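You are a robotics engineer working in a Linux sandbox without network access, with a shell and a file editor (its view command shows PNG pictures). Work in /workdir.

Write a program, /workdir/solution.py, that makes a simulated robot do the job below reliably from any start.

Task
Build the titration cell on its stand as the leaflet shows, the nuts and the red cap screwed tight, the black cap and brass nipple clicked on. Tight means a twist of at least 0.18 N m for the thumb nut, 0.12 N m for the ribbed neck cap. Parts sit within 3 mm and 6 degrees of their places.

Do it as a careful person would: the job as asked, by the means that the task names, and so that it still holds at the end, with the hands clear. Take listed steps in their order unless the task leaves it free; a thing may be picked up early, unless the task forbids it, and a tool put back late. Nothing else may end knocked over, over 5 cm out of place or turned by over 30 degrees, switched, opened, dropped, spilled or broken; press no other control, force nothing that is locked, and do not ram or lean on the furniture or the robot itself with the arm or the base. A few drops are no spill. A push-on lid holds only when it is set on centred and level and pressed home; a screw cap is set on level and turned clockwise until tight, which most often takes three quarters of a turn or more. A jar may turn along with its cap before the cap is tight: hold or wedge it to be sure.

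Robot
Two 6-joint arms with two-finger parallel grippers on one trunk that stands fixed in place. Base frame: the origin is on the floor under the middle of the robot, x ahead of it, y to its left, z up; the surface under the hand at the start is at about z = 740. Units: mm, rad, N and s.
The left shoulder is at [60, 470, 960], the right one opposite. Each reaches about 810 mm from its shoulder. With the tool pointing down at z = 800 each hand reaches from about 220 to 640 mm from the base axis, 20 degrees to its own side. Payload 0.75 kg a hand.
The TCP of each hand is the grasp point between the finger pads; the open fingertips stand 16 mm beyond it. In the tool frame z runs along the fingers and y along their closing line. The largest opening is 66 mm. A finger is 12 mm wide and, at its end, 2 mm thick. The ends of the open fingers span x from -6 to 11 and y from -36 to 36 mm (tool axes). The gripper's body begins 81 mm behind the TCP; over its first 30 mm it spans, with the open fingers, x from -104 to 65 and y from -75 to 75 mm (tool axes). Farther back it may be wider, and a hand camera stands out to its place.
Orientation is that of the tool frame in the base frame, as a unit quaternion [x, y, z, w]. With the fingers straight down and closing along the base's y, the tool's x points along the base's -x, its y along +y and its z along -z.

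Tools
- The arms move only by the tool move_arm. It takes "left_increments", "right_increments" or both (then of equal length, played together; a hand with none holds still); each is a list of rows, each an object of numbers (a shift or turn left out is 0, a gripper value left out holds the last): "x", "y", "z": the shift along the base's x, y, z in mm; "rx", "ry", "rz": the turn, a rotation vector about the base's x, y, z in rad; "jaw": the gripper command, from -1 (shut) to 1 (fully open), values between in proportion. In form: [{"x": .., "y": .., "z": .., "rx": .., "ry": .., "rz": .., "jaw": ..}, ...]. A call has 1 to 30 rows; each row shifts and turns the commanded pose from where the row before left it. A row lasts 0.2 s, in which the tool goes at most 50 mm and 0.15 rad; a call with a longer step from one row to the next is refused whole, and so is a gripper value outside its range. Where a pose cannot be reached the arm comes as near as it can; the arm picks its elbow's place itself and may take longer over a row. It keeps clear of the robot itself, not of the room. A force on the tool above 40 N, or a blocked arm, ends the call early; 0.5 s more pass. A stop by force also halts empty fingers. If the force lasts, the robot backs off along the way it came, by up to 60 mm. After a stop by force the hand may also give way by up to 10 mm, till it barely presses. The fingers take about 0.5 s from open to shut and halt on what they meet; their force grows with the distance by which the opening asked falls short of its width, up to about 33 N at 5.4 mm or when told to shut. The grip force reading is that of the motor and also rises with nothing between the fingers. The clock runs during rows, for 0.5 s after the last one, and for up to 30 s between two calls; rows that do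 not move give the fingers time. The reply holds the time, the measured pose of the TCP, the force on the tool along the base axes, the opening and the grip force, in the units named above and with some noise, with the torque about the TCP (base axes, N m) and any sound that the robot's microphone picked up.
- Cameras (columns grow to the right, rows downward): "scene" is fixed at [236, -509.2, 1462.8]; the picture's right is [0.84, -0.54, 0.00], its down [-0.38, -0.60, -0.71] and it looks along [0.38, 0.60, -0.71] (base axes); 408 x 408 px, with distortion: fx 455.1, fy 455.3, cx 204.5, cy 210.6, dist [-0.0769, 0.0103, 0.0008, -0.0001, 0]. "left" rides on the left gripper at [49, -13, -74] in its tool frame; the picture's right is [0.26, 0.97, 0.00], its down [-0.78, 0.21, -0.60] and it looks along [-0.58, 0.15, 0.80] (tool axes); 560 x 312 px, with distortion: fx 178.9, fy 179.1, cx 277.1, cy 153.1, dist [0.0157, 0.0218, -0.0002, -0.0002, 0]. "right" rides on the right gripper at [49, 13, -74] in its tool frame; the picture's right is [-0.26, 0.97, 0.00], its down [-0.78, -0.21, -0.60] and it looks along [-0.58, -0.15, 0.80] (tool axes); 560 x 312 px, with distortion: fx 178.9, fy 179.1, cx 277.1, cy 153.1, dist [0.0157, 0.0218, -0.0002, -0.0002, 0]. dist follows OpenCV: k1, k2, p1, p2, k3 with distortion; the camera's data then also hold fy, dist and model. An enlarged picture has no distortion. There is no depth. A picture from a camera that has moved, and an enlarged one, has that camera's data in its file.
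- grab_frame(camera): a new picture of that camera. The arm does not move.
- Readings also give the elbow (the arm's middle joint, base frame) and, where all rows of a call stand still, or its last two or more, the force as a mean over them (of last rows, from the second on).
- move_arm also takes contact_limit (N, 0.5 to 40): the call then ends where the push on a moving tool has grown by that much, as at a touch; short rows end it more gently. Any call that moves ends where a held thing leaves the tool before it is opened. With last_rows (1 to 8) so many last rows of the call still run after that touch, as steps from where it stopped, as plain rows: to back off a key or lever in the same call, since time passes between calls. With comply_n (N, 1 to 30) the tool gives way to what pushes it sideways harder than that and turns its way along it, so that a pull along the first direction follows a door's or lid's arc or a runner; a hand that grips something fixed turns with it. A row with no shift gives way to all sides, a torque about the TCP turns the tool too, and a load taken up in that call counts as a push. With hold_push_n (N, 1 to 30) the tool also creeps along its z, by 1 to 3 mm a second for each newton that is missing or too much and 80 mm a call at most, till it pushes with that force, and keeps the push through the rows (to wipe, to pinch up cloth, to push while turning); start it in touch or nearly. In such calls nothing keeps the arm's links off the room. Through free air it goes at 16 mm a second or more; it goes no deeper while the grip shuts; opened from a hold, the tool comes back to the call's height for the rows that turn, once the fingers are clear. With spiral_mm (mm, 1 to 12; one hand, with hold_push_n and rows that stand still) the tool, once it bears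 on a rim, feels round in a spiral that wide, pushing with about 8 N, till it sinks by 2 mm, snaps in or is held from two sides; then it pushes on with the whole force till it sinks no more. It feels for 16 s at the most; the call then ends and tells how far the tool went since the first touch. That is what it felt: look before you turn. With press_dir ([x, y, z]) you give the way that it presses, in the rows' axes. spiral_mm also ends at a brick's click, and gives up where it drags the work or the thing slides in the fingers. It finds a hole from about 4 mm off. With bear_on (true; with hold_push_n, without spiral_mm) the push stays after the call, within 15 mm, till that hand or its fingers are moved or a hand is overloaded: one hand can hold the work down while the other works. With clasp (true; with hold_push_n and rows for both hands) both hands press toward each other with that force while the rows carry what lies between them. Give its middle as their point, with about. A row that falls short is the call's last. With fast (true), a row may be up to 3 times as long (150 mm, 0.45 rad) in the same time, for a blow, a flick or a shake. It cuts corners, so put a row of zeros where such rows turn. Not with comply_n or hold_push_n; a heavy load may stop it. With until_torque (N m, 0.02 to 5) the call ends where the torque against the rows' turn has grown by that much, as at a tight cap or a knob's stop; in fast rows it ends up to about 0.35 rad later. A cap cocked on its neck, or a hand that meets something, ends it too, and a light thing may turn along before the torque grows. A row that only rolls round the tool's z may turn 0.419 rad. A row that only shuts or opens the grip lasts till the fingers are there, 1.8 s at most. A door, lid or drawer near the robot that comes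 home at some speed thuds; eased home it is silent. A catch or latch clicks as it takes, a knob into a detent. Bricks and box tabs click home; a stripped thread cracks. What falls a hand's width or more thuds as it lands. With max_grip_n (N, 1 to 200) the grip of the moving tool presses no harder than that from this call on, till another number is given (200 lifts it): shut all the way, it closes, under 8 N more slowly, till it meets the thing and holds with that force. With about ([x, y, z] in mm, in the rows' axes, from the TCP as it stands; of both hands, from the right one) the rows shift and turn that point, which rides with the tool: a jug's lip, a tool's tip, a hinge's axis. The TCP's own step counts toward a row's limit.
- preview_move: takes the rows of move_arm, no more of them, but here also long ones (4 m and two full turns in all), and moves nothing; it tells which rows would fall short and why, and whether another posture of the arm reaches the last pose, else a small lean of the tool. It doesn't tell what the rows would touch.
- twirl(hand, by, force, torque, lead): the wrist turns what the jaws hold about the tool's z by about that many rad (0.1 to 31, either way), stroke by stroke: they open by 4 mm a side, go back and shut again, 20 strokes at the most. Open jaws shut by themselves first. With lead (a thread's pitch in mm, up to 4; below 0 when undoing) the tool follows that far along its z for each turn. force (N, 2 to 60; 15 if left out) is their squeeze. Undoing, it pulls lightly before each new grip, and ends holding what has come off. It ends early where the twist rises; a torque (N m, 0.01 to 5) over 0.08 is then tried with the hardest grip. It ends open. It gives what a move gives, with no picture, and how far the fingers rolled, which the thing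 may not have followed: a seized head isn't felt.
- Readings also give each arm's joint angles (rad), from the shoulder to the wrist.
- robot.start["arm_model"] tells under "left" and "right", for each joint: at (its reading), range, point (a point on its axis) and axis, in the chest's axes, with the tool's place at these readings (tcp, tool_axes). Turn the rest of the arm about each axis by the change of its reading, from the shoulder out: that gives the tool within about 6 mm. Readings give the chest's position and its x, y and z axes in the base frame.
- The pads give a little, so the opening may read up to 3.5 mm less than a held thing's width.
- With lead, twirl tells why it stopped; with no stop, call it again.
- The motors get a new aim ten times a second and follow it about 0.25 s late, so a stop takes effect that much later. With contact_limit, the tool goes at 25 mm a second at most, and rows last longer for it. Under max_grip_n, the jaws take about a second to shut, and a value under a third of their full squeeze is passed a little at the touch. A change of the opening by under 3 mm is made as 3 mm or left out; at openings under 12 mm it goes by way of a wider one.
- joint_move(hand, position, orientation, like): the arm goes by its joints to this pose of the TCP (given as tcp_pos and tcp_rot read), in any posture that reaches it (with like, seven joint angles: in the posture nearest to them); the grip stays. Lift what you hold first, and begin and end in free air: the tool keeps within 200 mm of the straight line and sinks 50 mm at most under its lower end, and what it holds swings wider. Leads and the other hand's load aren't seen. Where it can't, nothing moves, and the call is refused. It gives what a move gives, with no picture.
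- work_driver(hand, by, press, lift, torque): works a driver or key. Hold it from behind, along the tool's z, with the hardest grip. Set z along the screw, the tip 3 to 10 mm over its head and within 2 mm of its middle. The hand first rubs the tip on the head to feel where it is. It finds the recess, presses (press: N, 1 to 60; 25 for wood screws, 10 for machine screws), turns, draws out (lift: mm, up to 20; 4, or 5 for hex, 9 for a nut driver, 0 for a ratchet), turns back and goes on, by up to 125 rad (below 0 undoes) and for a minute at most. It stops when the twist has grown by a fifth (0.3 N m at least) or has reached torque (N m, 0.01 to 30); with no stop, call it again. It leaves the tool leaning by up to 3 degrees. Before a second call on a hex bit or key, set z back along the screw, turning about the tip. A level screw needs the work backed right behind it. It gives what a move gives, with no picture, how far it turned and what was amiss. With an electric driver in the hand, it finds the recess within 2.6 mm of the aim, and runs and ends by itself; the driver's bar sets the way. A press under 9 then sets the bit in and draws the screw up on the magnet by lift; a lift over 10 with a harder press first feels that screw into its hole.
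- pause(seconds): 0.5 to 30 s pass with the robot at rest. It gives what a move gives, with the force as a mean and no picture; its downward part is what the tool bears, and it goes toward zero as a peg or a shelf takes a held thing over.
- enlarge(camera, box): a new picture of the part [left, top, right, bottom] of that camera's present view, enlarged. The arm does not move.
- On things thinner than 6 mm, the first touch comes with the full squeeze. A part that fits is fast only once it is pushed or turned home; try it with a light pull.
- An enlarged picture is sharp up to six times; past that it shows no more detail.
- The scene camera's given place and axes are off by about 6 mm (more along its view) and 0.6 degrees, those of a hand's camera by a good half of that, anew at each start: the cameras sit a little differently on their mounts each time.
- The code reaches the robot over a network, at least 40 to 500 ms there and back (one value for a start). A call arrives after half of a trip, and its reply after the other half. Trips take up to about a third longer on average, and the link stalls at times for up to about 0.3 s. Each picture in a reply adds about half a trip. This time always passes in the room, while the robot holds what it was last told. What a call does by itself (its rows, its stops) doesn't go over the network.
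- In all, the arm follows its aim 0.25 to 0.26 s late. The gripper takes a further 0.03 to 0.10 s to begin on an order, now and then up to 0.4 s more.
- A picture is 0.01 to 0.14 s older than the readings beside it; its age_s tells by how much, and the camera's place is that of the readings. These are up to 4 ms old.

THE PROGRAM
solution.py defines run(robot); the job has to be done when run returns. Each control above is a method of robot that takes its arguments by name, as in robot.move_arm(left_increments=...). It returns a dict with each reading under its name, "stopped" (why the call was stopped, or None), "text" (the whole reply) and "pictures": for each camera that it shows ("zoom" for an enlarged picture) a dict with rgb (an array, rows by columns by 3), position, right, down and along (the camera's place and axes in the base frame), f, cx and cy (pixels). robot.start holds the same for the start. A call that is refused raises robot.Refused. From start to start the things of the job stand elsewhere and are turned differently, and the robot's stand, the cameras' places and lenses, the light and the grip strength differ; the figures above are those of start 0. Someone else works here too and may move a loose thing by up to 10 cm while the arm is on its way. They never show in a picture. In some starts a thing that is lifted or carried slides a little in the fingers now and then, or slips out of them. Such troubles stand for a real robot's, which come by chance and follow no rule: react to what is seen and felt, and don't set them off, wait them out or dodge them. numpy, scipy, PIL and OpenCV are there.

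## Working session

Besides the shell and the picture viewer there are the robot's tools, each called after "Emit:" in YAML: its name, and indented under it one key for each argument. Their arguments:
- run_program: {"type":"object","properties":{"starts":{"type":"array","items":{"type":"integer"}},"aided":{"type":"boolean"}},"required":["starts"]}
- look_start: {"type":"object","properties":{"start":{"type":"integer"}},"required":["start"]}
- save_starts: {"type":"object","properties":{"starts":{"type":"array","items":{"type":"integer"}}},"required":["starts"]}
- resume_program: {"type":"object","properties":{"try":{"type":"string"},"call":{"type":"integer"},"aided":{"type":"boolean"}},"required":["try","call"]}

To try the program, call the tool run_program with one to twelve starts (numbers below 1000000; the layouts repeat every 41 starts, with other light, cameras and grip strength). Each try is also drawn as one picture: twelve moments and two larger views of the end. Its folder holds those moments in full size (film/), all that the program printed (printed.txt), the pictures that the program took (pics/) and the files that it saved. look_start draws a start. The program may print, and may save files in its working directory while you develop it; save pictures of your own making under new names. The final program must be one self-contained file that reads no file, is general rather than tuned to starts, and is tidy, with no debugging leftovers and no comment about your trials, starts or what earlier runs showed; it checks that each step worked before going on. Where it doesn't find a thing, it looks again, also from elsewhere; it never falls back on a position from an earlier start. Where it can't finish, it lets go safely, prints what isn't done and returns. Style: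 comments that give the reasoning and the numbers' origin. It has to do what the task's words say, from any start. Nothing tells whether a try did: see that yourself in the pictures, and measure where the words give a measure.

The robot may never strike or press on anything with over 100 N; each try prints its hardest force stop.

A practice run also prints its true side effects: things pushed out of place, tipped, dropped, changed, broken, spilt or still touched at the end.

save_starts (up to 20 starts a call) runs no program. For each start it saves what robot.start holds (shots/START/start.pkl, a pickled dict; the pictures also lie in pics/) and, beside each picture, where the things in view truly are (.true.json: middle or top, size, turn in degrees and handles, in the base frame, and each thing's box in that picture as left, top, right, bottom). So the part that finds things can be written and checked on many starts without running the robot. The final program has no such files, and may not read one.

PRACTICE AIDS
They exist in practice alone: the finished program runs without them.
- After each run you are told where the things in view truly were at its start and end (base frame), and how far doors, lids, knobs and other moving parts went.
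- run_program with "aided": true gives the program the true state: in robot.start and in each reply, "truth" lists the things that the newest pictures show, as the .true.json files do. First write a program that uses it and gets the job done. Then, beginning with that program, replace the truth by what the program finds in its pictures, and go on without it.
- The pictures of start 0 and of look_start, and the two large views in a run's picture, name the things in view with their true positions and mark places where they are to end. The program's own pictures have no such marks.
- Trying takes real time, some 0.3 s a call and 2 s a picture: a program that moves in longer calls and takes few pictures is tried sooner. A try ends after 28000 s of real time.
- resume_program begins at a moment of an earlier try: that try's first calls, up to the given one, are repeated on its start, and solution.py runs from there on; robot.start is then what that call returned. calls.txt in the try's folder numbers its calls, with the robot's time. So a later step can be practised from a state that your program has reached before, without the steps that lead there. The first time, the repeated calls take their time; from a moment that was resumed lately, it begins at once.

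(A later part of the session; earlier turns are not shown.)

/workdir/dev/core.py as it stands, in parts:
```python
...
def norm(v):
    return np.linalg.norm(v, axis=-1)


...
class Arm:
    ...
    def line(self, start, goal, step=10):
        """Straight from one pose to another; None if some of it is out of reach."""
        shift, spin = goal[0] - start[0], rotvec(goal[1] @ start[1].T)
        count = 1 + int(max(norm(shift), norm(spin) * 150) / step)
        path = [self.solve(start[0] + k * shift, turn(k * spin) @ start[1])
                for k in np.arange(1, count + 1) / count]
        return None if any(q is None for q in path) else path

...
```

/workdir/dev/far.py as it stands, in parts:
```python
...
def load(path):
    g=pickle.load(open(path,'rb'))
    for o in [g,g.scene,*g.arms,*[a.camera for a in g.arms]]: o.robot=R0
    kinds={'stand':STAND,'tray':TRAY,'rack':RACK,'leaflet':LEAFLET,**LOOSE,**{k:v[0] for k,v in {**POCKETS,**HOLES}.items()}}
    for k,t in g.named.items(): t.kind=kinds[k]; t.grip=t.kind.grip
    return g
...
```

```bash
cd /workdir && cat src/50_vision.py
```

```text
# ----------------------------------------------------------------------------
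# Seeing: the outlines of known solids are laid on the edges of a picture.
# ----------------------------------------------------------------------------

# An edge counts by half where the colour changes by this much to a pixel,
# which is about three times the cameras' grain after smoothing.
EDGE = 4.0
# A hand's camera aims along this line above its picture's middle, clear of the fingers.
SIGHT = unit([0, -0.45, 1])
# The corners of the part of the bench that the hands can work on.
BENCH = (230, -330), (790, 560)


class Camera(Frame):
    def __init__(self, robot, belief, name, arms, arm=None):
        picture = robot.start["pictures"][name]
        p, R = self.given(picture)
        # The spreads are the task's figures for how the mounts differ.
        spread = [6, 6, 8, 0.01, 0.01, 0.01]
        if arm:
            # A hand camera's given place is the hand's reading, plus the task's figure for the
            # mount, plus an offset of about a mm that does not turn with the hand.
            turned, place = arm.chain(arm.q)[1], np.array([48.6, 12.9 * arm.sign, -73.9])
            self.offset = p - robot.start[name + "_tcp_pos"] - turned @ place
            p, R, spread = place, turned.T @ R, [3, 3, 3, 0.006, 0.006, 0.006]
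        super().__init__(belief, arm, p, R, spread)
        self.robot, self.name, self.arms, self.mount = robot, name, arms, (p, R)
        self.lens = picture["f"], np.array([picture["cx"], picture["cy"]]), picture["dist"][:2]
        self.size = np.array(picture["rgb"].shape[1::-1])

    @staticmethod
    def given(picture):
        axes = np.array([picture["right"], picture["down"], picture["along"]]).T
        return np.array(picture["position"], float), Rotation.from_matrix(axes).as_matrix()

    def pixels(self, P, pose=None):
        """Where points lie in the whole, distorted picture."""
        (p, R), (f, centre, (k1, k2)) = pose or self.pose(), self.lens
        X = (P - p) @ R
        x = np.clip(X[..., :2] / np.maximum(X[..., 2:], 1), -3, 3)
        rr = np.minimum((x * x).sum(-1, keepdims=True), 3)
        return f * x * (1 + k1 * rr + k2 * rr * rr) + centre

    def shoot(self, P=None, margin=0.0):
        """A view enlarged round the points and a margin (mm), or else the whole."""
        low, high = np.zeros(2), self.size.astype(float)
        if P is not None:
            u = np.clip(self.pixels(P), 0, self.size)
            extra = margin * self.lens[0] / norm(P.mean(0) - self.pose()[0])
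            # Beyond six times a picture shows no more.
            half = self.size * np.clip(((np.ptp(u, axis=0) + 2 * extra) / self.size).max(), 1 / 6, 1) / 2
            middle = np.clip((u.min(0) + u.max(0)) / 2, half, self.size - half)
            low, high = np.maximum(middle - half, 0), np.minimum(middle + half, self.size)
        picture = self.robot.enlarge(camera=self.name, box=[*low.tolist(), *high.tolist()])["pictures"]["zoom"]
        if self.parent:
            # The arm may have crept since it was read; the picture tells by how much.
            p, R = self.given(picture)
            R = R @ self.mount[1].T
            self.parent.q = self.parent.sharpened(self.parent.q, p - self.offset - R @ self.mount[0], R)
        return View(self, picture)


class View:
    """An undistorted picture."""

    def __init__(self, camera, picture):
        self.camera, self.f = camera, picture["f"]
        self.centre = np.array([picture["cx"], picture["cy"]])
        self.image = cv2.GaussianBlur(picture["rgb"].astype(np.float32), (0, 0), 0.8)
        self.size = np.array(self.image.shape[1::-1])
        self.hands = [body for arm in camera.arms for body in arm.bodies()[:2 if arm is camera.parent else None]]
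        self.maps = None
        self.refresh()

    def refresh(self):
        self.eye, self.axes = self.camera.pose()

    def project(self, P):
        X = (P - self.eye) @ self.axes
        return self.f * X[..., :2] / np.maximum(X[..., 2:], 1e-3) + self.centre

    def hit(self, u, z):
        """Where the sight lines through pixels come down to the height z."""
        rays = (u - self.centre) / self.f @ self.axes.T[:2] + self.axes[:, 2]
        return self.eye + rays * ((z - self.eye[2]) / np.minimum(rays[..., 2], -0.1))[..., None]

    def scale(self):
        """Pixels to a mm on the bench."""
        return self.f / norm(self.hit(self.size / 2, TABLE) - self.eye)

    def inside(self, u, margin=3):
        return ((u > margin) & (u < self.size - 1 - margin)).all(-1)

    def across(self, P, T):
        """The direction, in the picture, across edges with these tangents."""
        return unit(self.project(P + 0.05 * T) - self.project(P))[..., ::-1] * [1, -1]

    def rates(self, P, n, about):
        """How a shift, and a turn round `about`, move the points along n (px)."""
        X = (P - self.eye) @ self.axes
        g = (np.c_[n, -(n * X[:, :2]).sum(1) / X[:, 2]] * self.f / X[:, 2:]) @ self.axes.T
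        return np.c_[g, np.cross(P - about, g)]

    def outline(self, body, blockers, margin=3):
        """Those edge points of a body that the camera can see, 6 px apart."""
        P, T, N = body.edges(self.eye, max(6 * norm(body.middle - self.eye) / self.f, 0.8))
        seen = np.flatnonzero(self.inside(self.project(P), margin))
        # Tested a hair off the surface, and toward the eye where one solid meets another.
        test = P + 0.05 * N + 0.8 * unit(self.eye - P)
        for blocker in [body] + blockers:
            seen = seen[~blocker.hides(self.eye, test[seen])]
        return P[seen], T[seen]

    def peaks(self, u, n, reach):
        """Offsets and strengths (0 to 1) of the edges crossed by short lines along n."""
        s = np.arange(-reach - 2, reach + 3, dtype=np.float32)
        profile = 0
        for k in (-2.5, 0, 2.5):
            at = ((u + k * n[:, ::-1] * [1, -1])[:, None] + s[:, None] * n[:, None]).astype(np.float32)
            profile = profile + cv2.remap(self.image, at[..., 0], at[..., 1], cv2.INTER_LINEAR,
                                          borderMode=cv2.BORDER_REPLICATE)
        slope = norm(profile[:, 2:] - profile[:, :-2]) / 6
        a, b, c = slope[:, :-2], slope[:, 1:-1], slope[:, 2:]
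        top = (b >= a) & (b > c) & (b > 0.3 * EDGE)
        offsets = s[2:-2] + np.where(top, 0.5 * (a - c) / np.minimum(a - 2 * b + c, -1e-6), 0)
        return offsets, np.where(top, b * b / (b * b + EDGE ** 2), 0)

    def edge_maps(self):
        """At half size, for each of 12 directions: how much an edge stands out there."""
        if self.maps is None:
            small = cv2.resize(self.image, None, fx=0.5, fy=0.5, interpolation=cv2.INTER_AREA)
            gx, gy = (cv2.Sobel(small, cv2.CV_32F, *d) / 16 for d in ((1, 0), (0, 1)))
            xx, xy, yy = (gx * gx).sum(2), (gx * gy).sum(2), (gy * gy).sum(2)
            total, maps = xx + yy + 1e-6, []
            for angle in np.arange(12) * np.pi / 6:
                along = np.clip(((xx - yy) * np.cos(angle) + 2 * xy * np.sin(angle)) / total, 0, 1)
                m = (along ** 3 * total / (total + EDGE ** 2)).astype(np.float32)
                m = cv2.GaussianBlur(cv2.dilate(m, np.ones((2, 2))), (0, 0), 1.0)
                maps.append(m - 0.7 * cv2.blur(m, (15, 15)))
            self.maps = np.array(maps)
        return self.maps

    def tints(self):
        """Red and blue against green, and brightness (of less weight: it goes with
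        the light), as logarithms of their ratios to the bench top. That takes out
        the camera's cast; the top is the pale thing that fills most of a view."""
        ratios = np.log((self.image + 10) / (np.percentile(self.image, 70, (0, 1)) + 10))
        return ratios @ np.array([[1, -1, 0], [0, -1, 1], [0.133, 0.133, 0.133]], np.float32).T

    def blobs(self, colour, radius, blockers, shelves):
        """Patches about so wide that have this colour or, with no colour given, any edges:
        their strength, their pixel and the height of the top that they lie on. That is the
        bench's or a shelf's (a body and a block of it); other blockers are left out."""
        if colour is None:
            mask = self.edge_maps().max(0).clip(0)
        else:
            mask = (norm(self.tints()[::2, ::2] - colour) < 0.45 * norm(colour)).astype(np.float32)
        v, u = 2 * np.mgrid[0:mask.shape[0]:2, 0:mask.shape[1]:2]
        pixels, floor = np.c_[u.ravel(), v.ravel()], np.full(u.size, TABLE)
        for body, block in shelves:
            top = body.p[2] + block.middle[2] + block.half[2]
            floor[(block.distance(body.local(self.hit(pixels, top))) < 1) & (floor < top)] = top
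        P = self.hit(pixels, floor + 1.5)
        taken = ((P[:, :2] < BENCH[0]) | (P[:, :2] > BENCH[1])).any(1)
        for blocker in blockers:
            taken |= blocker.hides(self.eye, P)
        floor, square = floor.reshape(u.shape), np.ones((3, 3))
        taken = cv2.dilate(taken.reshape(u.shape).astype(np.uint8), square) | (
            cv2.morphologyEx(floor, cv2.MORPH_GRADIENT, square) > 1)
        mask = mask * (1 - cv2.resize(taken, mask.shape[::-1]))
        size = radius * self.scale() / 2
        inner, outer = (cv2.GaussianBlur(mask, (0, 0), k * size, borderType=cv2.BORDER_CONSTANT) for k in (0.7, 1.6))
        strength = inner - outer
        tops = np.argwhere((strength == cv2.dilate(strength, np.ones((7, 7)))) & (strength > 0.015))
        return [(strength[y, x], 2.0 * np.array([x, y]), floor[y // 2, x // 2]) for y, x in tops]

    def shifts(self, P, T, reach, count):
        """The best few shifts (px) of an outline, each with its score."""
        maps, half, skip = self.edge_maps(), int(reach / 2) + 1, max(1, len(P) // 250)
        P, T = P[::skip], T[::skip]
        directions = np.round(bearing(self.across(P, T).T) / np.pi * 12).astype(int) % 12
        score = np.zeros((2 * half + 1, 2 * half + 1), np.float32)
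        for (x, y), d in zip(np.round((self.project(P) - 0.5) / 2).astype(int) - half, directions):
            x0, y0 = max(x, 0), max(y, 0)
            part = maps[d, y0:max(y + 2 * half + 1, 0), x0:max(x + 2 * half + 1, 0)]
            score[y0 - y:y0 - y + part.shape[0], x0 - x:x0 - x + part.shape[1]] += part
        best = []
        for _ in range(count):
            y, x = np.unravel_index(score.argmax(), score.shape)
            best.append((score[y, x] / len(P), 2.0 * np.array([x - half, y - half])))
            score[max(y - 3, 0):y + 4, max(x - 3, 0):x + 4] = -np.inf
        return best


class Fit:
    """Moves things, as far as what is known allows, onto the edges of one view."""

    def __init__(self, view, things, blockers):
        self.view, self.things, self.blockers = view, things, blockers
        self.bodies = [thing.body() for thing in things]
        self.A = np.vstack([thing.jacobian(body.middle) - view.camera.jacobian(body.middle)
                            for thing, body in zip(things, self.bodies)])
        # The models are a little off too: by 0.06 mm, and 0.2 % in size, hence in depth.
        self.prior = self.A @ things[0].belief.cov @ self.A.T
        for i, body in enumerate(self.bodies):
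            ray = 0.002 * (body.middle - view.eye)
            self.prior[6 * i:6 * i + 6, 6 * i:6 * i + 6] += (
                np.diag([0.06] * 3 + [0.1 / body.size] * 3) ** 2 + np.pad(np.outer(ray, ray), (0, 3)))
        self.twist, self.information, self.support, self.count = None, None, None, None

    def outlines(self, twist, margin=3):
        bodies = [b.moved(x, b.middle) for b, x in zip(self.bodies, twist.reshape(-1, 6))]
        return [self.view.outline(b, [o for o in bodies if o is not b] + self.blockers, margin)
                for b in bodies]

    def starts(self, count):
        """First guesses: where a search finds the first thing and those that go with it."""
        view, middle, size = self.view, self.bodies[0].middle, len(self.prior)
        together = [i for i, thing in enumerate(self.things) if thing.rides_on(self.things[0])]
        outlines = self.outlines(np.zeros(size), -100)
        P, T = (np.vstack(a) for a in zip(*[outlines[i] for i in together]))
        if len(P) < 8:
            return [np.zeros(size)]
        # What is uncertain splits into shifts of the outline, which are searched
        # all at once, and changes of its shape, which are tried one by one.
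        G = np.pad(view.rates(np.array([P.mean(0)] * 2), np.eye(2), middle), ((0, 0), (0, size - 6)))
        spread = G @ self.prior @ G.T
        gain = np.linalg.solve(spread, G @ self.prior).T
        reach = 3 * np.sqrt(np.linalg.eigvalsh(spread)[1])
        values, vectors = np.linalg.eigh(self.prior - gain @ G @ self.prior)
        root = vectors * np.sqrt(np.maximum(values, 0))
        _, change, modes = np.linalg.svd(view.rates(P, view.across(P, T), middle) @ root[:6] / len(P) ** 0.5, False)
        levels = [np.linspace(-1, 1, 2 * n + 1) * 2.4 * n / (n + 0.5) for n in np.minimum(
            (change[:3] / 2.2).astype(int), (5, 2, 1))]
        found = []
        for level in itertools.product(*levels):
            twist = root @ modes[:3].T @ level
            if norm(level) < 2.7:
                outlines = self.outlines(twist, -reach / 2)
                P, T = (np.vstack(a) for a in zip(*[outlines[i] for i in together]))
                for score, shift in view.shifts(P, T, reach + 2, count) if len(P) > 7 else ():
                    found.append((score, twist + gain @ shift))
        found.sort(key=lambda f: -f[0])
        return [twist for _, twist in found[:count]] or [np.zeros(size)]

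    def refine(self, twist, blurs):
        """Each point is drawn to the edges near it, `near` shrinking from round to round."""
        view, stiffness, size = self.view, np.linalg.inv(self.prior), len(self.prior)
        for blur in blurs:
            outlines = self.outlines(twist)
            owner = np.concatenate([np.full(len(P), i) for i, (P, _) in enumerate(outlines)])
            count = np.bincount(owner, minlength=len(outlines))
            if len(owner) < 8:
                return twist, np.zeros((size, size)), 0.0 * count, count
            P, T = (np.vstack(a) for a in zip(*outlines))
            n, J, step = view.across(P, T), np.zeros((len(P), size)), np.zeros(size)
            offsets, strengths = view.peaks(view.project(P), n, int(3 * blur) + 2)
            for i, body in enumerate(self.bodies):
                mine = owner == i
                J[mine, 6 * i:6 * i + 6] = view.rates(P[mine], n[mine], body.middle + twist[6 * i:6 * i + 3])
            for _ in range(6):
                pull = strengths * np.exp(-0.5 * ((offsets - (J @ step)[:, None]) / blur) ** 2)
                total = pull.sum(1)
                weight = total / (total + 0.25)
                # Neighbouring points err together, so each counts for a quarter.
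                weighted = J.T * weight / (4 * blur ** 2)
                information = weighted @ J
                step = np.linalg.solve(information + stiffness,
                                       weighted @ ((pull * offsets).sum(1) / (total + 1e-9)) - stiffness @ twist)
            twist = twist + step
        support = np.bincount(owner, weight, len(count)) / np.maximum(count, 1)
        return twist, information, support / [thing.kind.bold for thing in self.things], count

    def run(self, count=3):
        def merit(result):
            twist, _, support, points = result
            return support @ points / (points.sum() + 10) - 0.002 * twist @ np.linalg.solve(self.prior, twist)

        self.twist, self.information, self.support, self.count = max(
            (self.refine(twist, (5, 2.5, 1.4, 0.9)) for twist in self.starts(count)), key=merit)
        return self

    def accept(self):
        self.things[0].belief.update(self.A, self.prior, self.twist, self.information)
```

```bash
cd /workdir && cat src/60_bench.py src/70_find.py
```

```text
# ----------------------------------------------------------------------------
# The bench: what stands where, how a hand gets somewhere, where to look from.
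# ----------------------------------------------------------------------------

# The play of a part in a pocket or a hole.
SLOT_SPREAD = [0.6, 0.6, 0.2, 0.015, 0.015, 0]


def compose(a, b):
    return a[0] + a[1] @ b[0], a[1] @ b[1]


def inverse(a):
    return -a[0] @ a[1], a[1].T


def raised(pose, height):
    return pose[0] + height * EZ, pose[1]


def backed(pose, length):
    """A hand drawn back along its fingers."""
    return pose[0] - length * pose[1][:, 2], pose[1]


class Seat:
    """Where a part belongs, on another or (with no base) on the bench, and how far
    above that it comes free. keyed: it may not be turned about the vertical.
    play: by how much the fingers open there.  past: how far beyond it, as seen from
    the hand, a first try is aimed, which has to get 3 mm deeper than the others."""

    def __init__(self, base, at, entry, R=np.eye(3), keyed=False, play=8.0, past=0.0):
        self.base, self.at, self.entry, self.R = base, np.array(at, float), entry, R
        self.keyed, self.play, self.past = keyed, play, past

    def pose(self, spin=0.0):
        p, R = self.base.pose() if self.base else (np.zeros(3), np.eye(3))
        return p + R @ self.at, rz(bearing(R[:, 0]) + spin) @ self.R


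class Room:
    """What one hand, and what it carries, has to keep clear of. alone: for planning a
    place of work, which the other arm will leave.  berth: more room round all things."""
    # The robot keeps its arms apart, and off its trunk (which ends at x = 160), by
    # their readings; these may be 25 mm off.
    ARMS_APART, TRUNK = 25, 170

    def __init__(self, bench, arm, skip=(), also=(), alone=False, berth=0):
        self.arm, self.berth, self.trunk = arm, berth, self.TRUNK + 15 * alone
        things = [t for t in bench.things if t not in skip]
        self.standing = [t.body() for t in things if not t.rides_on(arm)]
        self.other = [] if alone else arm.other.bodies() + list(also)
        self.cargo = [t.kind.skin @ t.R.T + t.p for t in things if t.parent is arm]

    def left(self, q, gap=None, far=25.0):
        """The clearance at these joint readings, if it is under `far`."""
        arm, aside = self.arm, EY * (self.arm.gap if gap is None else gap) / 2
        p, R = arm.pose(q)
        P = np.vstack([FINGER_SKIN + aside, FINGER_SKIN * [1, -1, 1] - aside, PALM_SKIN, *self.cargo]) @ R.T + p
        forearm = np.linspace(*arm.chain(arm.bent(q))[3][2:4], 8)
        far = min(far, P[:, 2].min() - TABLE, P[:, 0].min() - self.trunk)
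        for bodies, extra in ((self.standing, self.berth), (self.other, self.ARMS_APART)):
            for body in bodies:
                if norm(body.middle - p) < body.size + 280:
                    far = body.clearance(P, far + extra) - extra
                if body.corners[:, 2].max() > forearm[:, 2].min() - 100:
                    far = body.clearance(forearm, far + extra + LINK.radius) - extra - LINK.radius
        return far


class Bench:
    def __init__(self, robot):
        self.robot, self.belief = robot, Belief()
        self.named, self.things = {}, []      # all things, and those whose place is known
        self.left, self.right = self.arms = [Arm(robot, self.belief, side) for side in ("left", "right")]
        self.left.other, self.right.other = self.right, self.left
        self.scene = Camera(robot, self.belief, "scene", self.arms)
        for arm in self.arms:
            arm.camera = Camera(robot, self.belief, arm.side, self.arms, arm)
            arm.anchor()

    def add(self, name, kind, home=None):
        """A thing in its pocket or hole, or else about the middle of the bench."""
        thing = self.named[name] = Thing(self.belief, name, kind, home)
        thing.put(*((home.base, home.at) if home else (None, (480, 50, TABLE))), np.eye(3), SLOT_SPREAD)
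        return thing

    def family(self, thing):
        return [t for t in self.named.values() if t.rides_on(thing)]

    # --- moving ---

    def rest(self, arm):
        """High up at its own side, clear of the other arm's work."""
        return arm.solve(np.array([330, -arm.sign * 330, 1020.0]), tool(arm.sign * 0.5, 0.2))

    def shaft(self, arm, room, q):
        """Ways straight up from a posture, by rising height, that are no tighter than it."""
        ways, start, spare = [[q]], arm.pose(q), room.left(q)
        least = min(max(spare - 2.5, min(spare - 1, -1.5)), 12)
        for height in (30, 60, 100, 150, 210):
            last = arm.pose(ways[-1][-1])
            # Where the arm is too short to rise straight, the hand draws back as it rises.
            for back in (0, 20, 50):
                goal = last[0] + back * unit(arm.shoulder - last[0]) * [1, 1, 0]
                leg = arm.line(last, (np.r_[goal[:2], start[0][2] + height], start[1]), 12)
                if leg and min(room.left(s) for s in leg) > least:
                    ways.append(ways[-1] + leg)
                    break
            else:
                break
        return ways

    def back_out(self, arm, room):
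        """A short move out of a tight place, in the direction that gains the most room."""
        p, R = arm.pose()
        legs = [arm.line((p, R), (p + 25 * unit(way), R), 6)
                for way in itertools.product((0, -1, 1), (0, -1, 1), (1, 0)) if any(way)]
        if any(legs) and room.left(arm.q) < 12:
            arm.follow(max(filter(None, legs), key=lambda leg: np.mean([room.left(q) for q in leg])), learn=0)

    def go(self, arm, goal, jaw=None):
        """Up as far as need be, across with 18 mm to spare, and down to the goal."""
        if goal is None:
            raise Hitch("the %s hand cannot reach its goal" % arm.side)
        room, best = Room(self, arm), (2.0, None)
        gap = max(arm.gap, jaw or 0)

        def routes():
            yield [arm.q], [], [goal]
            ups, downs = self.shaft(arm, room, arm.q), self.shaft(arm, room, goal)
            pairs = sorted(itertools.product(ups, downs), key=lambda pair: len(pair[0]) + len(pair[1]))
            yield from ((up, [], down) for up, down in pairs[1:])
            yield from ((up, [self.rest(arm)], down) for up, down in pairs)

        for up, via, down in routes():
            stops, spare = [up[-1], *via, down[-1]], 18.0
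            across = [q for a, b in zip(stops, stops[1:]) for q in arm.joint_path(a, b, 25)]
            for q in [up[-1], *across[::-1]]:
                spare = room.left(q, gap, spare)
                if spare <= best[0]:
                    break
            else:
                best = spare, (up, across, down)
                if spare >= 18:
                    break
        if best[1] is None:
            self.back_out(arm, room)
            raise Hitch("the %s arm has no free way" % arm.side)
        up, across, down = best[1]
        if len(up) > 1:
            arm.follow(up[1:], learn=0)
        arm.follow(arm.eased(across), jaw=jaw)
        if len(down) > 1:
            arm.follow(arm.eased(down[-2::-1]))

    def park(self, arm):
        if abs(arm.q - self.rest(arm)).max() > 0.1:
            self.go(arm, self.rest(arm))

    # --- looking ---

    def blockers(self, view, skip=()):
        return view.hands + [t.body() for t in self.things if t not in skip]

    def vantage(self, arm, target, bodies, radius, unlike=(), also=(), near=190):
        """Goes where its camera sees most of the bodies within `radius` of the
        target, from a side unlike the given sight lines. False if nowhere."""
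        room, camera, options = Room(self, arm, also=also), arm.camera, []
        jaw = None if arm.held else OPENING
        blockers = [b for b in room.standing + room.other[:5] if norm(b.middle - target) < b.size + 250]
        sight = camera.R @ SIGHT
        for swung, tilt, distance in itertools.product(
                (0, -0.35, 0.35, -0.7, 0.7), (0.2, 0.45, 0.7, 0.9, 1.1), (near, near + 45, near + 100)):
            R = tool(bearing(target - arm.shoulder) + swung, tilt)
            q = arm.solve(target - R @ (camera.p + sight * distance), R)
            if q is not None:
                novelty = min([norm(np.cross(R @ sight, unit(line))) for line in unlike] + [0.9])
                worth = novelty * np.sin(1.2 * tilt + 0.6) * (near / distance) ** 0.5 - 0.02 * arm.strain(q)
                options.append((worth - 0.03 * abs(q - arm.q).max(), q, target - R @ sight * distance))
        best, best_q = 0.0, None
        for worth, q, eye in sorted(options, key=lambda option: -option[0]):
            if worth > best and room.left(q, jaw) >= 22:
                share = 1.0
                for body in bodies:
                    P, _, N = body.edges(eye, 2 + radius / 10)
                    P = (P + 0.05 * N + 0.8 * unit(eye - P))[norm(P - target) < radius]
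                    P = P[~body.hides(eye, P)]
                    count = len(P)
                    for blocker in blockers:
                        P = P[~blocker.hides(eye, P)]
                    share *= (len(P) + 1) / (count + 1)
                if worth * share > best:
                    best, best_q = worth * share, q
        if best_q is not None:
            self.go(arm, best_q, jaw)
        return best_q is not None

    def fit(self, view, *things, judged=1, least=0.4, starts=3):
        """Lays the things on the view. True, and learnt from, if the first so many
        show edges along at least this share of their outline."""
        view.refresh()
        fit = Fit(view, things, self.blockers(view, things)).run(starts)
        count = fit.count[:judged]
        good = count.sum() >= 12 and fit.support[:judged] @ count > least * count.sum()
        if good:
            fit.accept()
        return good

    def try_out(self, view, thing, guesses, spread):
        """Fits a thing from the best of some guesses (parent, p, R). True if it is there."""
        def merit(guess):
            thing.put(*guess, spread)
            fit = Fit(view, [thing], self.blockers(view, [thing])).run(2)
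            # By chance, an outline lies on some edge along about a third of its length.
            return (fit.support[0] - 0.35) * fit.count[0]

        view.refresh()
        thing.put(*max(guesses, key=merit), spread)
        return self.fit(view, thing, least=0.48)


# ----------------------------------------------------------------------------
# Finding things whose place is not known.
# ----------------------------------------------------------------------------

# How well one view tells the pose of a thing that is propped up on another.
PROPPED_SPREAD = [5, 5, 6, 0.12, 0.12, 0.08]
# A pose, and the share of a thing's outline that lies on edges there.
Match = collections.namedtuple("Match", "share pose")
NO_MATCH = Match(0.0, None)


def better(*matches):
    return max(matches, key=lambda match: match.share)


def is_propped(kind, R):
    return all(abs(lean(R) - lean(rest)) > 0.01 for rest in kind.rests())


def lying_spread(kind, R):
    """How well the place of a thing is known that has been found or set down. On its
    side, a plain cylinder lies exactly level; a thing with a collar, at some slant."""
    if is_propped(kind, R):
        return PROPPED_SPREAD
    on_side = abs(R[2, 2]) < 0.7
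    slant = 0.03 * (on_side and abs(R[2, 2]) > 0.01)
    return [2.5, 2.5, 0.05 + 0.4 * on_side, slant, slant, 0.02 * kind.keyed + 0.1 * on_side]


class Finder(Bench):
    # A thing in full view shows edges along 0.5 to 0.75 of its outline;
    # laid on some other thing, the outline gets 0.4 at most.
    SURE, LIKELY, MAYBE = 0.6, 0.45, 0.3
    # Points whose views, about 200 by 350 mm each, cover the bench with overlap.
    GRID = [np.array([x, y, TABLE + 10]) for i, y in enumerate((400, 220, 40, -70, -220))
            for x in (380, 520, 660)[::(-1) ** i]]

    def overlook(self, target, margin=105, arm=None, swung=0.0, tilt=0.15, roll=0.0, distance=330):
        """Views from high above, as steep as the arm's reach allows: one, or none."""
        arm = arm or (self.left if target[1] > 0 else self.right)
        camera, tilts = arm.camera, np.r_[np.arange(tilt, 1.0, 0.15), np.arange(tilt, -0.5, -0.15)[1:]]
        with contextlib.suppress(Hitch):
            self.park(arm.other)
            room = Room(self, arm)
            for tilt in tilts:
                R = tool(bearing(target - arm.shoulder) + swung, tilt, roll)
                q = arm.solve(target - R @ (camera.p + camera.R @ SIGHT * distance), R)
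                if arm.strain(q) < 4 and room.left(q, OPENING) >= 22:
                    self.go(arm, q, OPENING)
                    return [camera.shoot(target[None], margin)]
        return []

    def taken(self, kind, pose, depth):
        """True if a thing could not lie there: so deep within another, or where one like it is."""
        surface, middle = kind.skin @ pose[1].T + pose[0], Body(kind.solids, *pose).middle
        return any(t.body().clearance(surface, 0) < -depth or t.kind is kind and norm(t.body().middle - middle) < 15
                   for t in self.things)

    def borrowed(self, view, body):
        """The share of an outline that runs within 1.5 mm of those of known things, where edges prove nothing."""
        sight = unit(body.middle - view.eye)
        near = [b for b in (t.body() for t in self.things)
                if norm(np.cross(b.middle - view.eye, sight)) < b.size + body.size]
        own, *known = [view.project(view.outline(b, [o for o in near if o is not b])[0]) for b in [body] + near]
        apart = norm(own[:, None] - np.vstack([own[:0], *known])).min(1, initial=np.inf)
        return (apart < max(1.5 * view.scale(), 4)).sum() / (len(own) + 1)

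    def settle(self, thing, family, view, p, R, propped=False):
        """How well the thing, and what stands in it, can be made to fit from this guess."""
        thing.put(None, p, R, PROPPED_SPREAD if propped else [4, 4, 1, 0.01, 0.01, 0.04])
        fit = Fit(view, family, self.blockers(view, family)).run(1)
        whole = sum(len(view.outline(body, [], -np.inf)[0]) for body in fit.bodies)
        found = fit.bodies[0].moved(fit.twist[:6], fit.bodies[0].middle)
        share = fit.support @ fit.count / (fit.count.sum() + 0.4 * (whole - fit.count.sum()))
        if share > self.MAYBE:
            lent = self.borrowed(view, found)
            self.log("   settle", thing.name, share, lent, found.p)
            share -= 0.35 * lent
        match = Match(share, (np.r_[found.p[:2], p[2]], turn(EZ * fit.twist[5]) @ R))
        if propped:
            # With more freedom an outline fits better by chance, too.
            match = Match(share - 0.04, (found.p, found.R))
        return NO_MATCH if self.taken(thing.kind, match.pose, 6 if propped else 3) else match

    def match(self, thing, family, view, pixel, floor, rests, propped):
        """The best match of the thing, resting on the floor in one of these ways, with its patch near the pixel."""
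        kind, guesses = thing.kind, []
        patch, reach = kind.patch[:3], (6 + 0.5 * kind.patch[3]) * view.scale()
        for rest in rests:
            # A turn by one step moves the outline by 7 px, the width of an edge in the maps.
            size = norm((kind.skin - patch) @ rest[:2].T).max() * view.scale()
            turns = int(2 * np.pi * size / 7) if kind.keyed or abs(rest[2, 2]) < 0.99 else 1
            height = floor - ((kind.skin - patch) @ rest[2]).min()
            for R in (rz(2 * np.pi * i / turns) @ rest for i in range(turns)):
                P, T = view.outline(Body(kind.solids, view.hit(pixel, height) - R @ patch, R), [], -reach)
                for score, shift in view.shifts(P, T, reach, 1) if len(P) > 7 else ():
                    guesses.append((score * len(P) ** 0.5, view.hit(pixel + shift, height) - R @ patch, R))
        best, tried = NO_MATCH, []
        for _, p, R in sorted(guesses, key=lambda guess: -guess[0]):
            if (len(tried) < 3 + 3 * propped and all(abs(R - other).max() > 0.15 for other in tried)
                    and not self.taken(kind, (p, R), 10)):
                tried.append(R)
                best = better(best, self.settle(thing, family, view, p, R, propped))
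        if kind.keyed and best.share > self.MAYBE:
            # The two ends of the tray, the rack or the head differ only by what stands on them.
            best = better(best, self.settle(thing, family, view, best.pose[0], best.pose[1] @ rz(np.pi), propped))
        return best

    def pick_out(self, thing, family, views, fallen, done=()):
        """The best match among the likeliest patches of some views, leaving out the places that are done."""
        kind, best = thing.kind, NO_MATCH
        shelves = [(t.body(), solid) for t in self.things for solid in t.kind.solids
                   if fallen and isinstance(solid, Block) and lean(t.pose()[1]) < 0.1]
        blobs = [(view, strength, pixel, floor) for view in views for strength, pixel, floor in
                 view.blobs(kind.colour, kind.patch[3], self.blockers(view, family), shelves)
                 if all(norm(view.hit(pixel, body.middle[2]) - body.middle) > body.size for body in done)]
        blobs.sort(key=lambda blob: -blob[1])
        tries = [(blob, [np.eye(3)], False) for blob in blobs[:6]]
        if fallen:
            tries = [(blob, kind.rests(), False) for blob in blobs[:10]]
            # With a free slant, the outline of a small, colourless thing would fit nearly anywhere.
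            tries += [(blob, kind.leans(), True) for blob in blobs[:3] if kind.colour or kind.radius > 30]
        for (view, _, pixel, floor), rests, propped in tries:
            best = better(best, self.match(thing, family, view, pixel, floor, rests, propped))
            self.log("  blob", thing.name, _, views.index(view), propped, best.share, best.pose and best.pose[0], best.pose and lean(best.pose[1]) / DEG)
            if best.share > self.SURE:
                break
        return best

    def sift(self, thing, family, views, fallen, done):
        """The best of up to three matches in some views. A look from nearer tells a true
        match from a chance one; the places looked at so are added to those that are done."""
        best = NO_MATCH
        for _ in range(3):
            match = self.pick_out(thing, family, views, fallen, done)
            if match.share <= self.MAYBE or (match.share >= self.SURE and not fallen):
                return better(best, match)
            body = Body(thing.kind.solids, *match.pose)
            done.append(body)
            for view in self.overlook(body.middle, body.size + 15, tilt=0.3, distance=200 + body.size):
                again = self.settle(thing, family, view, *match.pose, is_propped(thing.kind, match.pose[1]))
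                match = better(again, self.pick_out(thing, family, [view], fallen))
            self.log("  near", thing.name, match.share, match.pose and match.pose[0])
            best = better(best, match)
            if best.share > self.SURE:
                break
        return best

    def find(self, thing, views=(), fallen=False):
        """Looks in the given views, then round its last place and on over the whole
        bench, and then all over again from other sides. What has fallen may lie on
        any of its sides, and on other things, so that chance matches come out higher.
        Once the whole bench has shown nothing better, a fainter match will do."""
        family, last = self.family(thing), np.r_[thing.pose()[0][:2], TABLE + 10]
        self.things = [t for t in self.things if t not in family]
        points, best = [last] + sorted(self.GRID, key=lambda point: norm(point - last)), NO_MATCH
        for swung, tilt, enough in ((0, 0.15, self.LIKELY + 0.1 * fallen), (0.6, 0.45, 0.41), (-0.6, 0.45, 0.37)):
            fresh, done = (self.overlook(point, 115, swung=swung, tilt=tilt) for point in points), []
            for some in itertools.chain([views], fresh):
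                best = better(best, self.sift(thing, family, some, fallen, done))
                self.log("find", thing.name, best.share, best.pose and best.pose[0])
                if best.share > enough:
                    thing.put(None, *best.pose, lying_spread(thing.kind, best.pose[1]))
                    self.things += family
                    if fallen:
                        body = thing.body()
                        for view in self.overlook(body.middle, body.size + 15, None, 0.6, 0.6, 0, 200 + body.size):
                            self.fit(view, thing)
                    return
            views = ()
        raise Trouble("the %s is nowhere to be seen" % thing.name)

    def calibrate(self, stand):
        """Finds each arm's errors by looking at the stand from unlike postures. A false
        fit would spoil all that follows, so the search is wide and the test is strict."""
        stand.loosen([25, 25, 0, 0, 0, 0.06])
        for arm in self.arms:
            seen = 0
            # The first views are fitted far from the truth; they are taken again at the end.
            for tilt, swung, roll in ((0.1, 0, 0), (0.7, -0.4, 0.5), (0.6, 0.4, -0.6), (0.3, 0.3, 1.2),
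                                      (0.4, -0.3, -1.2), (0.75, 0, 0), (0.1, 0, 0)):
                for view in self.overlook(stand.point(0, 0, 60), 95, arm, swung, tilt, roll, 290):
                    seen += self.fit(view, stand, least=0.55, starts=20)
            if seen < 4:
                raise Trouble("the %s hand's camera does not make out the stand" % arm.side)

    def find_leaflet(self):
        """It leans by 30 degrees at the far end of the hands' reach, and only has to
        be kept clear of. Its panels look alike, so the fit is begun at several places."""
        leaflet = self.add("leaflet", LEAFLET)
        guesses = [(None, (720, y, TABLE + 3), ry(30 * DEG)) for y in range(-40, 260, 35)]
        for tilt, arm in itertools.product((0.9, 0.7, 0.5), self.arms):
            for view in self.overlook(np.array([760, 130, 850.0]), 280, arm, tilt=tilt, distance=480):
                if self.try_out(view, leaflet, guesses, [15, 12, 2, 0.005, 0.01, 0.04]):
                    self.log("leaflet", leaflet.p)
                    self.things.append(leaflet)
                    return

    def survey(self):
        stand = self.add("stand", STAND)
        self.find(stand)
        # Its two long sides are alike but for the label, which faces the worker.
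        if stand.R[0, 1] < 0:
            stand.R = stand.R @ rz(np.pi)
        self.calibrate(stand)
        self.find_leaflet()
        tray, rack = self.add("tray", TRAY), self.add("rack", RACK)
        for name, (kind, x, y) in POCKETS.items():
            self.add(name, kind, Seat(tray, (x, y, 4 - kind.foot), 6))
        for name, (kind, x) in HOLES.items():
            self.add(name, kind, Seat(rack, (x, 0, RACK.top), -kind.foot))
        views = [view for point in self.GRID for view in self.overlook(point)]
        for thing in [tray, rack] + [self.add(name, kind) for name, kind in LOOSE.items()]:
            self.find(thing, views)
```

```bash
cd /workdir && cat > /tmp/top.py <<'E'
import json,cv2,numpy as np,sys
pairs={3023:(326,364),3024:(299,333),3025:(306,352),3026:(331,379),3027:(300,337),3028:(327,376),3029:(333,370),3030:(310,347),3031:(325,362),3032:(308,345),3033:(324,360),3034:(306,343)}
yaw={3023:-84,3024:-109,3025:-102,3026:-102,3027:-100,3028:-96,3029:-99,3030:-93,3031:-77,3032:-92,3033:-119,3034:-92}
T=[]
for s,ns in pairs.items():
    for n in ns:
        f='runs/124_start%d/pics/%d_zoom'%(s,n); j=json.load(open(f+'.json')); im=cv2.imread(f+'.png')
        p=np.array(j['position']); R=np.array([j['right'],j['down'],j['along']]).T
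        ray=R@[(280-j['cx'])/j['f'],(156-j['cy'])/j['f'],1]
        c=p+ray*230/np.linalg.norm(ray); z=c[2]-12.5; c[2]=z
        a=np.radians(yaw[s]+90); ex=np.array([np.cos(a),np.sin(a),0]); ey=np.array([np.sin(a),-np.cos(a),0])
        v,u=(np.mgrid[0:260,0:260]-130)/4.4
        X=(c+u[...,None]*ex+v[...,None]*ey-p)@R
        o=cv2.remap(im,(j['f']*X[...,0]/X[...,2]+j['cx']).astype('f'),(j['f']*X[...,1]/X[...,2]+j['cy']).astype('f'),cv2.INTER_CUBIC)
        cv2.line(o,(0,130),(260,130),(0,0,255),1); cv2.line(o,(130,0),(130,260),(0,0,255),1); cv2.putText(o,str(s),(3,16),0,.55,(0,0,255),2); T.append(o)
cv2.imwrite('/tmp/m.png',np.vstack([np.hstack(T[i:i+6]) for i in range(0,24,6)]))
E
python3 /tmp/top.py
```

```text
(no output)
```

View /tmp/m.png

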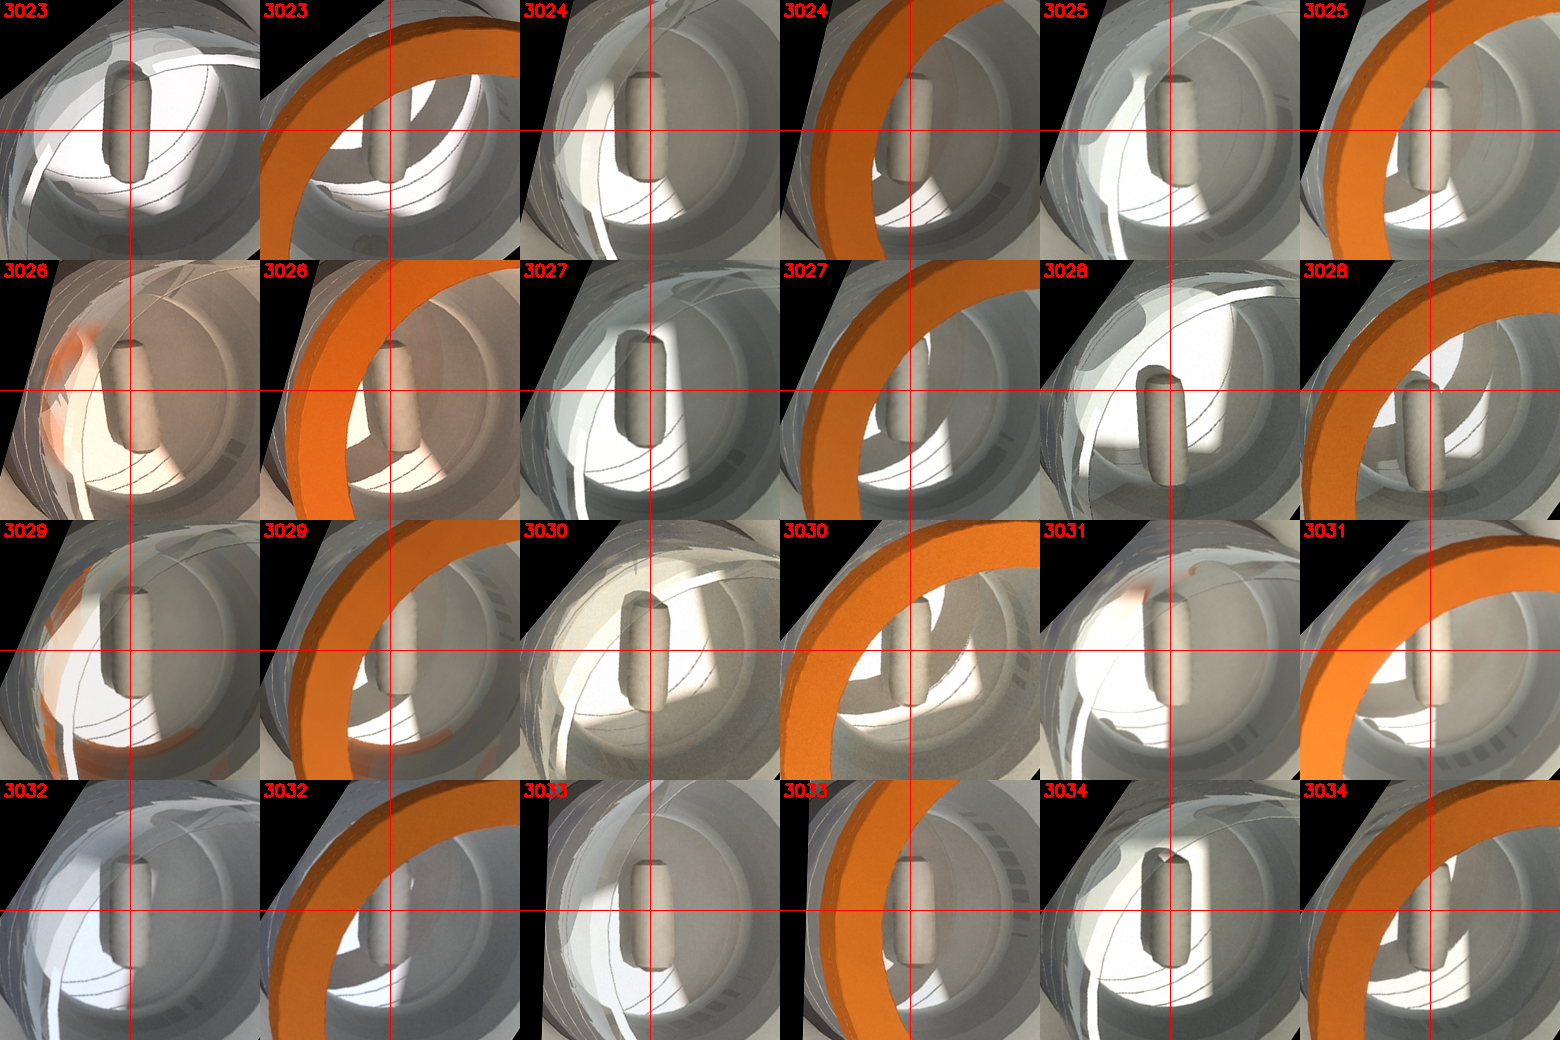

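```bash
cd /workdir && diff <(sed -n '/--- the steps/,/def steps/p' dev/attic/90_job_pour_last.py) /dev/null | cut -c3- | head -130; ls -la dev/attic; grep -l "after pour\|true offset" runs/*/log.txt | head -40
```

```text
66d0
    # --- the steps ---

    def drop_in(self, bar, seat, along):
        """Lets the bar go 36 mm over the bottom, which is as deep in the cup as the fingers can open."""
        cup, drop = seat.base, 36
        turns = [rz(along - bearing(cup.pose()[1][:, 0]) + end) @ ry(side * np.pi / 2)
                 for end in (0, np.pi) for side in (1, -1)]
        way = self.fetch(bar, [Seat(cup, seat.at + drop * EZ - R[:, 2] * bar.kind.top / 2, seat.entry + 4 - drop, R,
                                    keyed=True, play=4) for R in turns])
        arm, over, hold = way.arm, way.seat, (bar.p, bar.R)
        spin = self.line_up(arm, bar, over)
        # The fingers hide most of the bar, so its hold is better known from the taking.
        bar.put(arm, *hold, self.SLIDE)
        self.sink(arm, self.hand_for(bar, over, spin, 0), (over.entry, 20, 10, 4, 0), 1.0)
        self.log("bar at", cup.body().local(bar.point(0, 0, 12.5)), arm.force)
        arm.jaw(bar.kind.grip.width + over.play)
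        bar.put(cup, over.at - drop * EZ, over.R, np.zeros(6))
        self.rise(arm, over.entry + 10)

    def pour_out(self, bar, cup):
        """Holds the cup on its side, its mouth toward a clear stretch of the bench, and tips it on
        until its wall slopes by 32 degrees. A bar that falls far tumbles away, so the lip stays
        10 mm over the bench; the hand is rolled over, to have its slim side beneath by then."""
        bodies, runs = [t.body() for t in self.things], []
        for x, y, heading in itertools.product(range(310, 560, 30), range(-260, 480, 40), range(0, 360, 20)):
            run = [x, y, TABLE + 5] + np.outer(np.arange(0, 140, 20), rz(heading * DEG)[:, 0])
            room = min((run[:, :2] - BENCH[0]).min() - 30, (BENCH[1] - run[:, :2]).min(), 70)
            runs += [(min(body.clearance(run, room) for body in bodies), Seat(None, seat.at + 10 * EZ, 4, seat.R, True))
                     for seat in on_bench(CUP, run[0], rz(heading * DEG) @ ry(122 * DEG))]
        ways = (self.plan(cup, [seat for room, seat in runs if room > least], np.pi) for least in (65, 50, 35))
        way = next((way for way in ways if way.ease > -2), None)
        self.log("pour", way and (way.ease, way.arm.side, way.seat.at, way.seat.R[:, 2], lean(-way.hand[1]) / DEG))
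        if way:
            self.take(cup, way)
            tipped = self.hand_for(cup, way.seat, 0, 0)
            level = tipped[0] + 25 * EZ, turn(0.8 * unit(np.cross(way.seat.R[:, 2], EZ))) @ tipped[1]
            self.go(way.arm, way.arm.solve(*level))
            self.steer(way.arm, tipped, 2)
            self.log("poured", cup.point(0, 0, 75), cup.pose()[1][:, 2], way.arm.force)
            bar.put(None, cup.point(0, 0, 130), bar.R, np.zeros(6))
            self.steer(way.arm, level)
            self.refit(way.arm, cup)

    def lay_in(self, bar, seat, in_ring):
        """The stir bar is to lie in the middle of the cup, along the line of the posts. No finger
        reaches the bottom, so a bar that has bounced astray is poured out and dropped in anew."""
        cup, stand = seat.base, in_ring.base
        for pourings_left in (3, 2, 1, 0):
            if bar.parent is not cup:
                self.drop_in(bar, seat, bearing(stand.R[:, 0]))
            if self.lies_in(bar, seat):
                off, axis = bar.point(0, 0, bar.kind.top / 2) - seat.pose()[0], bar.pose()[1][:, 2]
                self.log("SEATED bar", off @ stand.R, np.arcsin(axis @ stand.R[:, 1]) / DEG)
                if norm(off) < 2.8 and abs(axis @ stand.R[:, 1]) < np.sin(5.5 * DEG):
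                    return True
            if pourings_left:
                with contextlib.suppress(Hitch):
                    self.pour_out(bar, cup)
                self.persist(cup, in_ring, lambda: self.place(cup, in_ring))
                if bar.parent is None and not self.lies_in(bar, seat):
                    self.find(bar, fallen=True)
        # The rest can be built all the same.
        self.flaws.append("the stir bar is not seen within 3 mm and 6 degrees of its place in the cup")
        return True

    def steps(self):
total 72
drwxr-xr-x 2 agent agent  4096 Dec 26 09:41 .
drwxr-xr-x 4 agent agent  4096 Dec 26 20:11 ..
-rw-r--r-- 1 agent agent 20749 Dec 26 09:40 80_skills_pour.py
-rw-r--r-- 1 agent agent 16747 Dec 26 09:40 90_job_pour.py
-rw-r--r-- 1 agent agent 16747 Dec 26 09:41 90_job_pour_last.py
runs/069_start123/log.txt
runs/069_start125/log.txt
runs/069_start127/log.txt
runs/069_start129/log.txt
runs/069_start131/log.txt
runs/069_start133/log.txt
runs/069_start136/log.txt
runs/069_start139/log.txt
runs/070_start124/log.txt
runs/070_start127/log.txt
runs/070_start129/log.txt
runs/070_start133/log.txt
runs/070_start137/log.txt
runs/070_start139/log.txt
```

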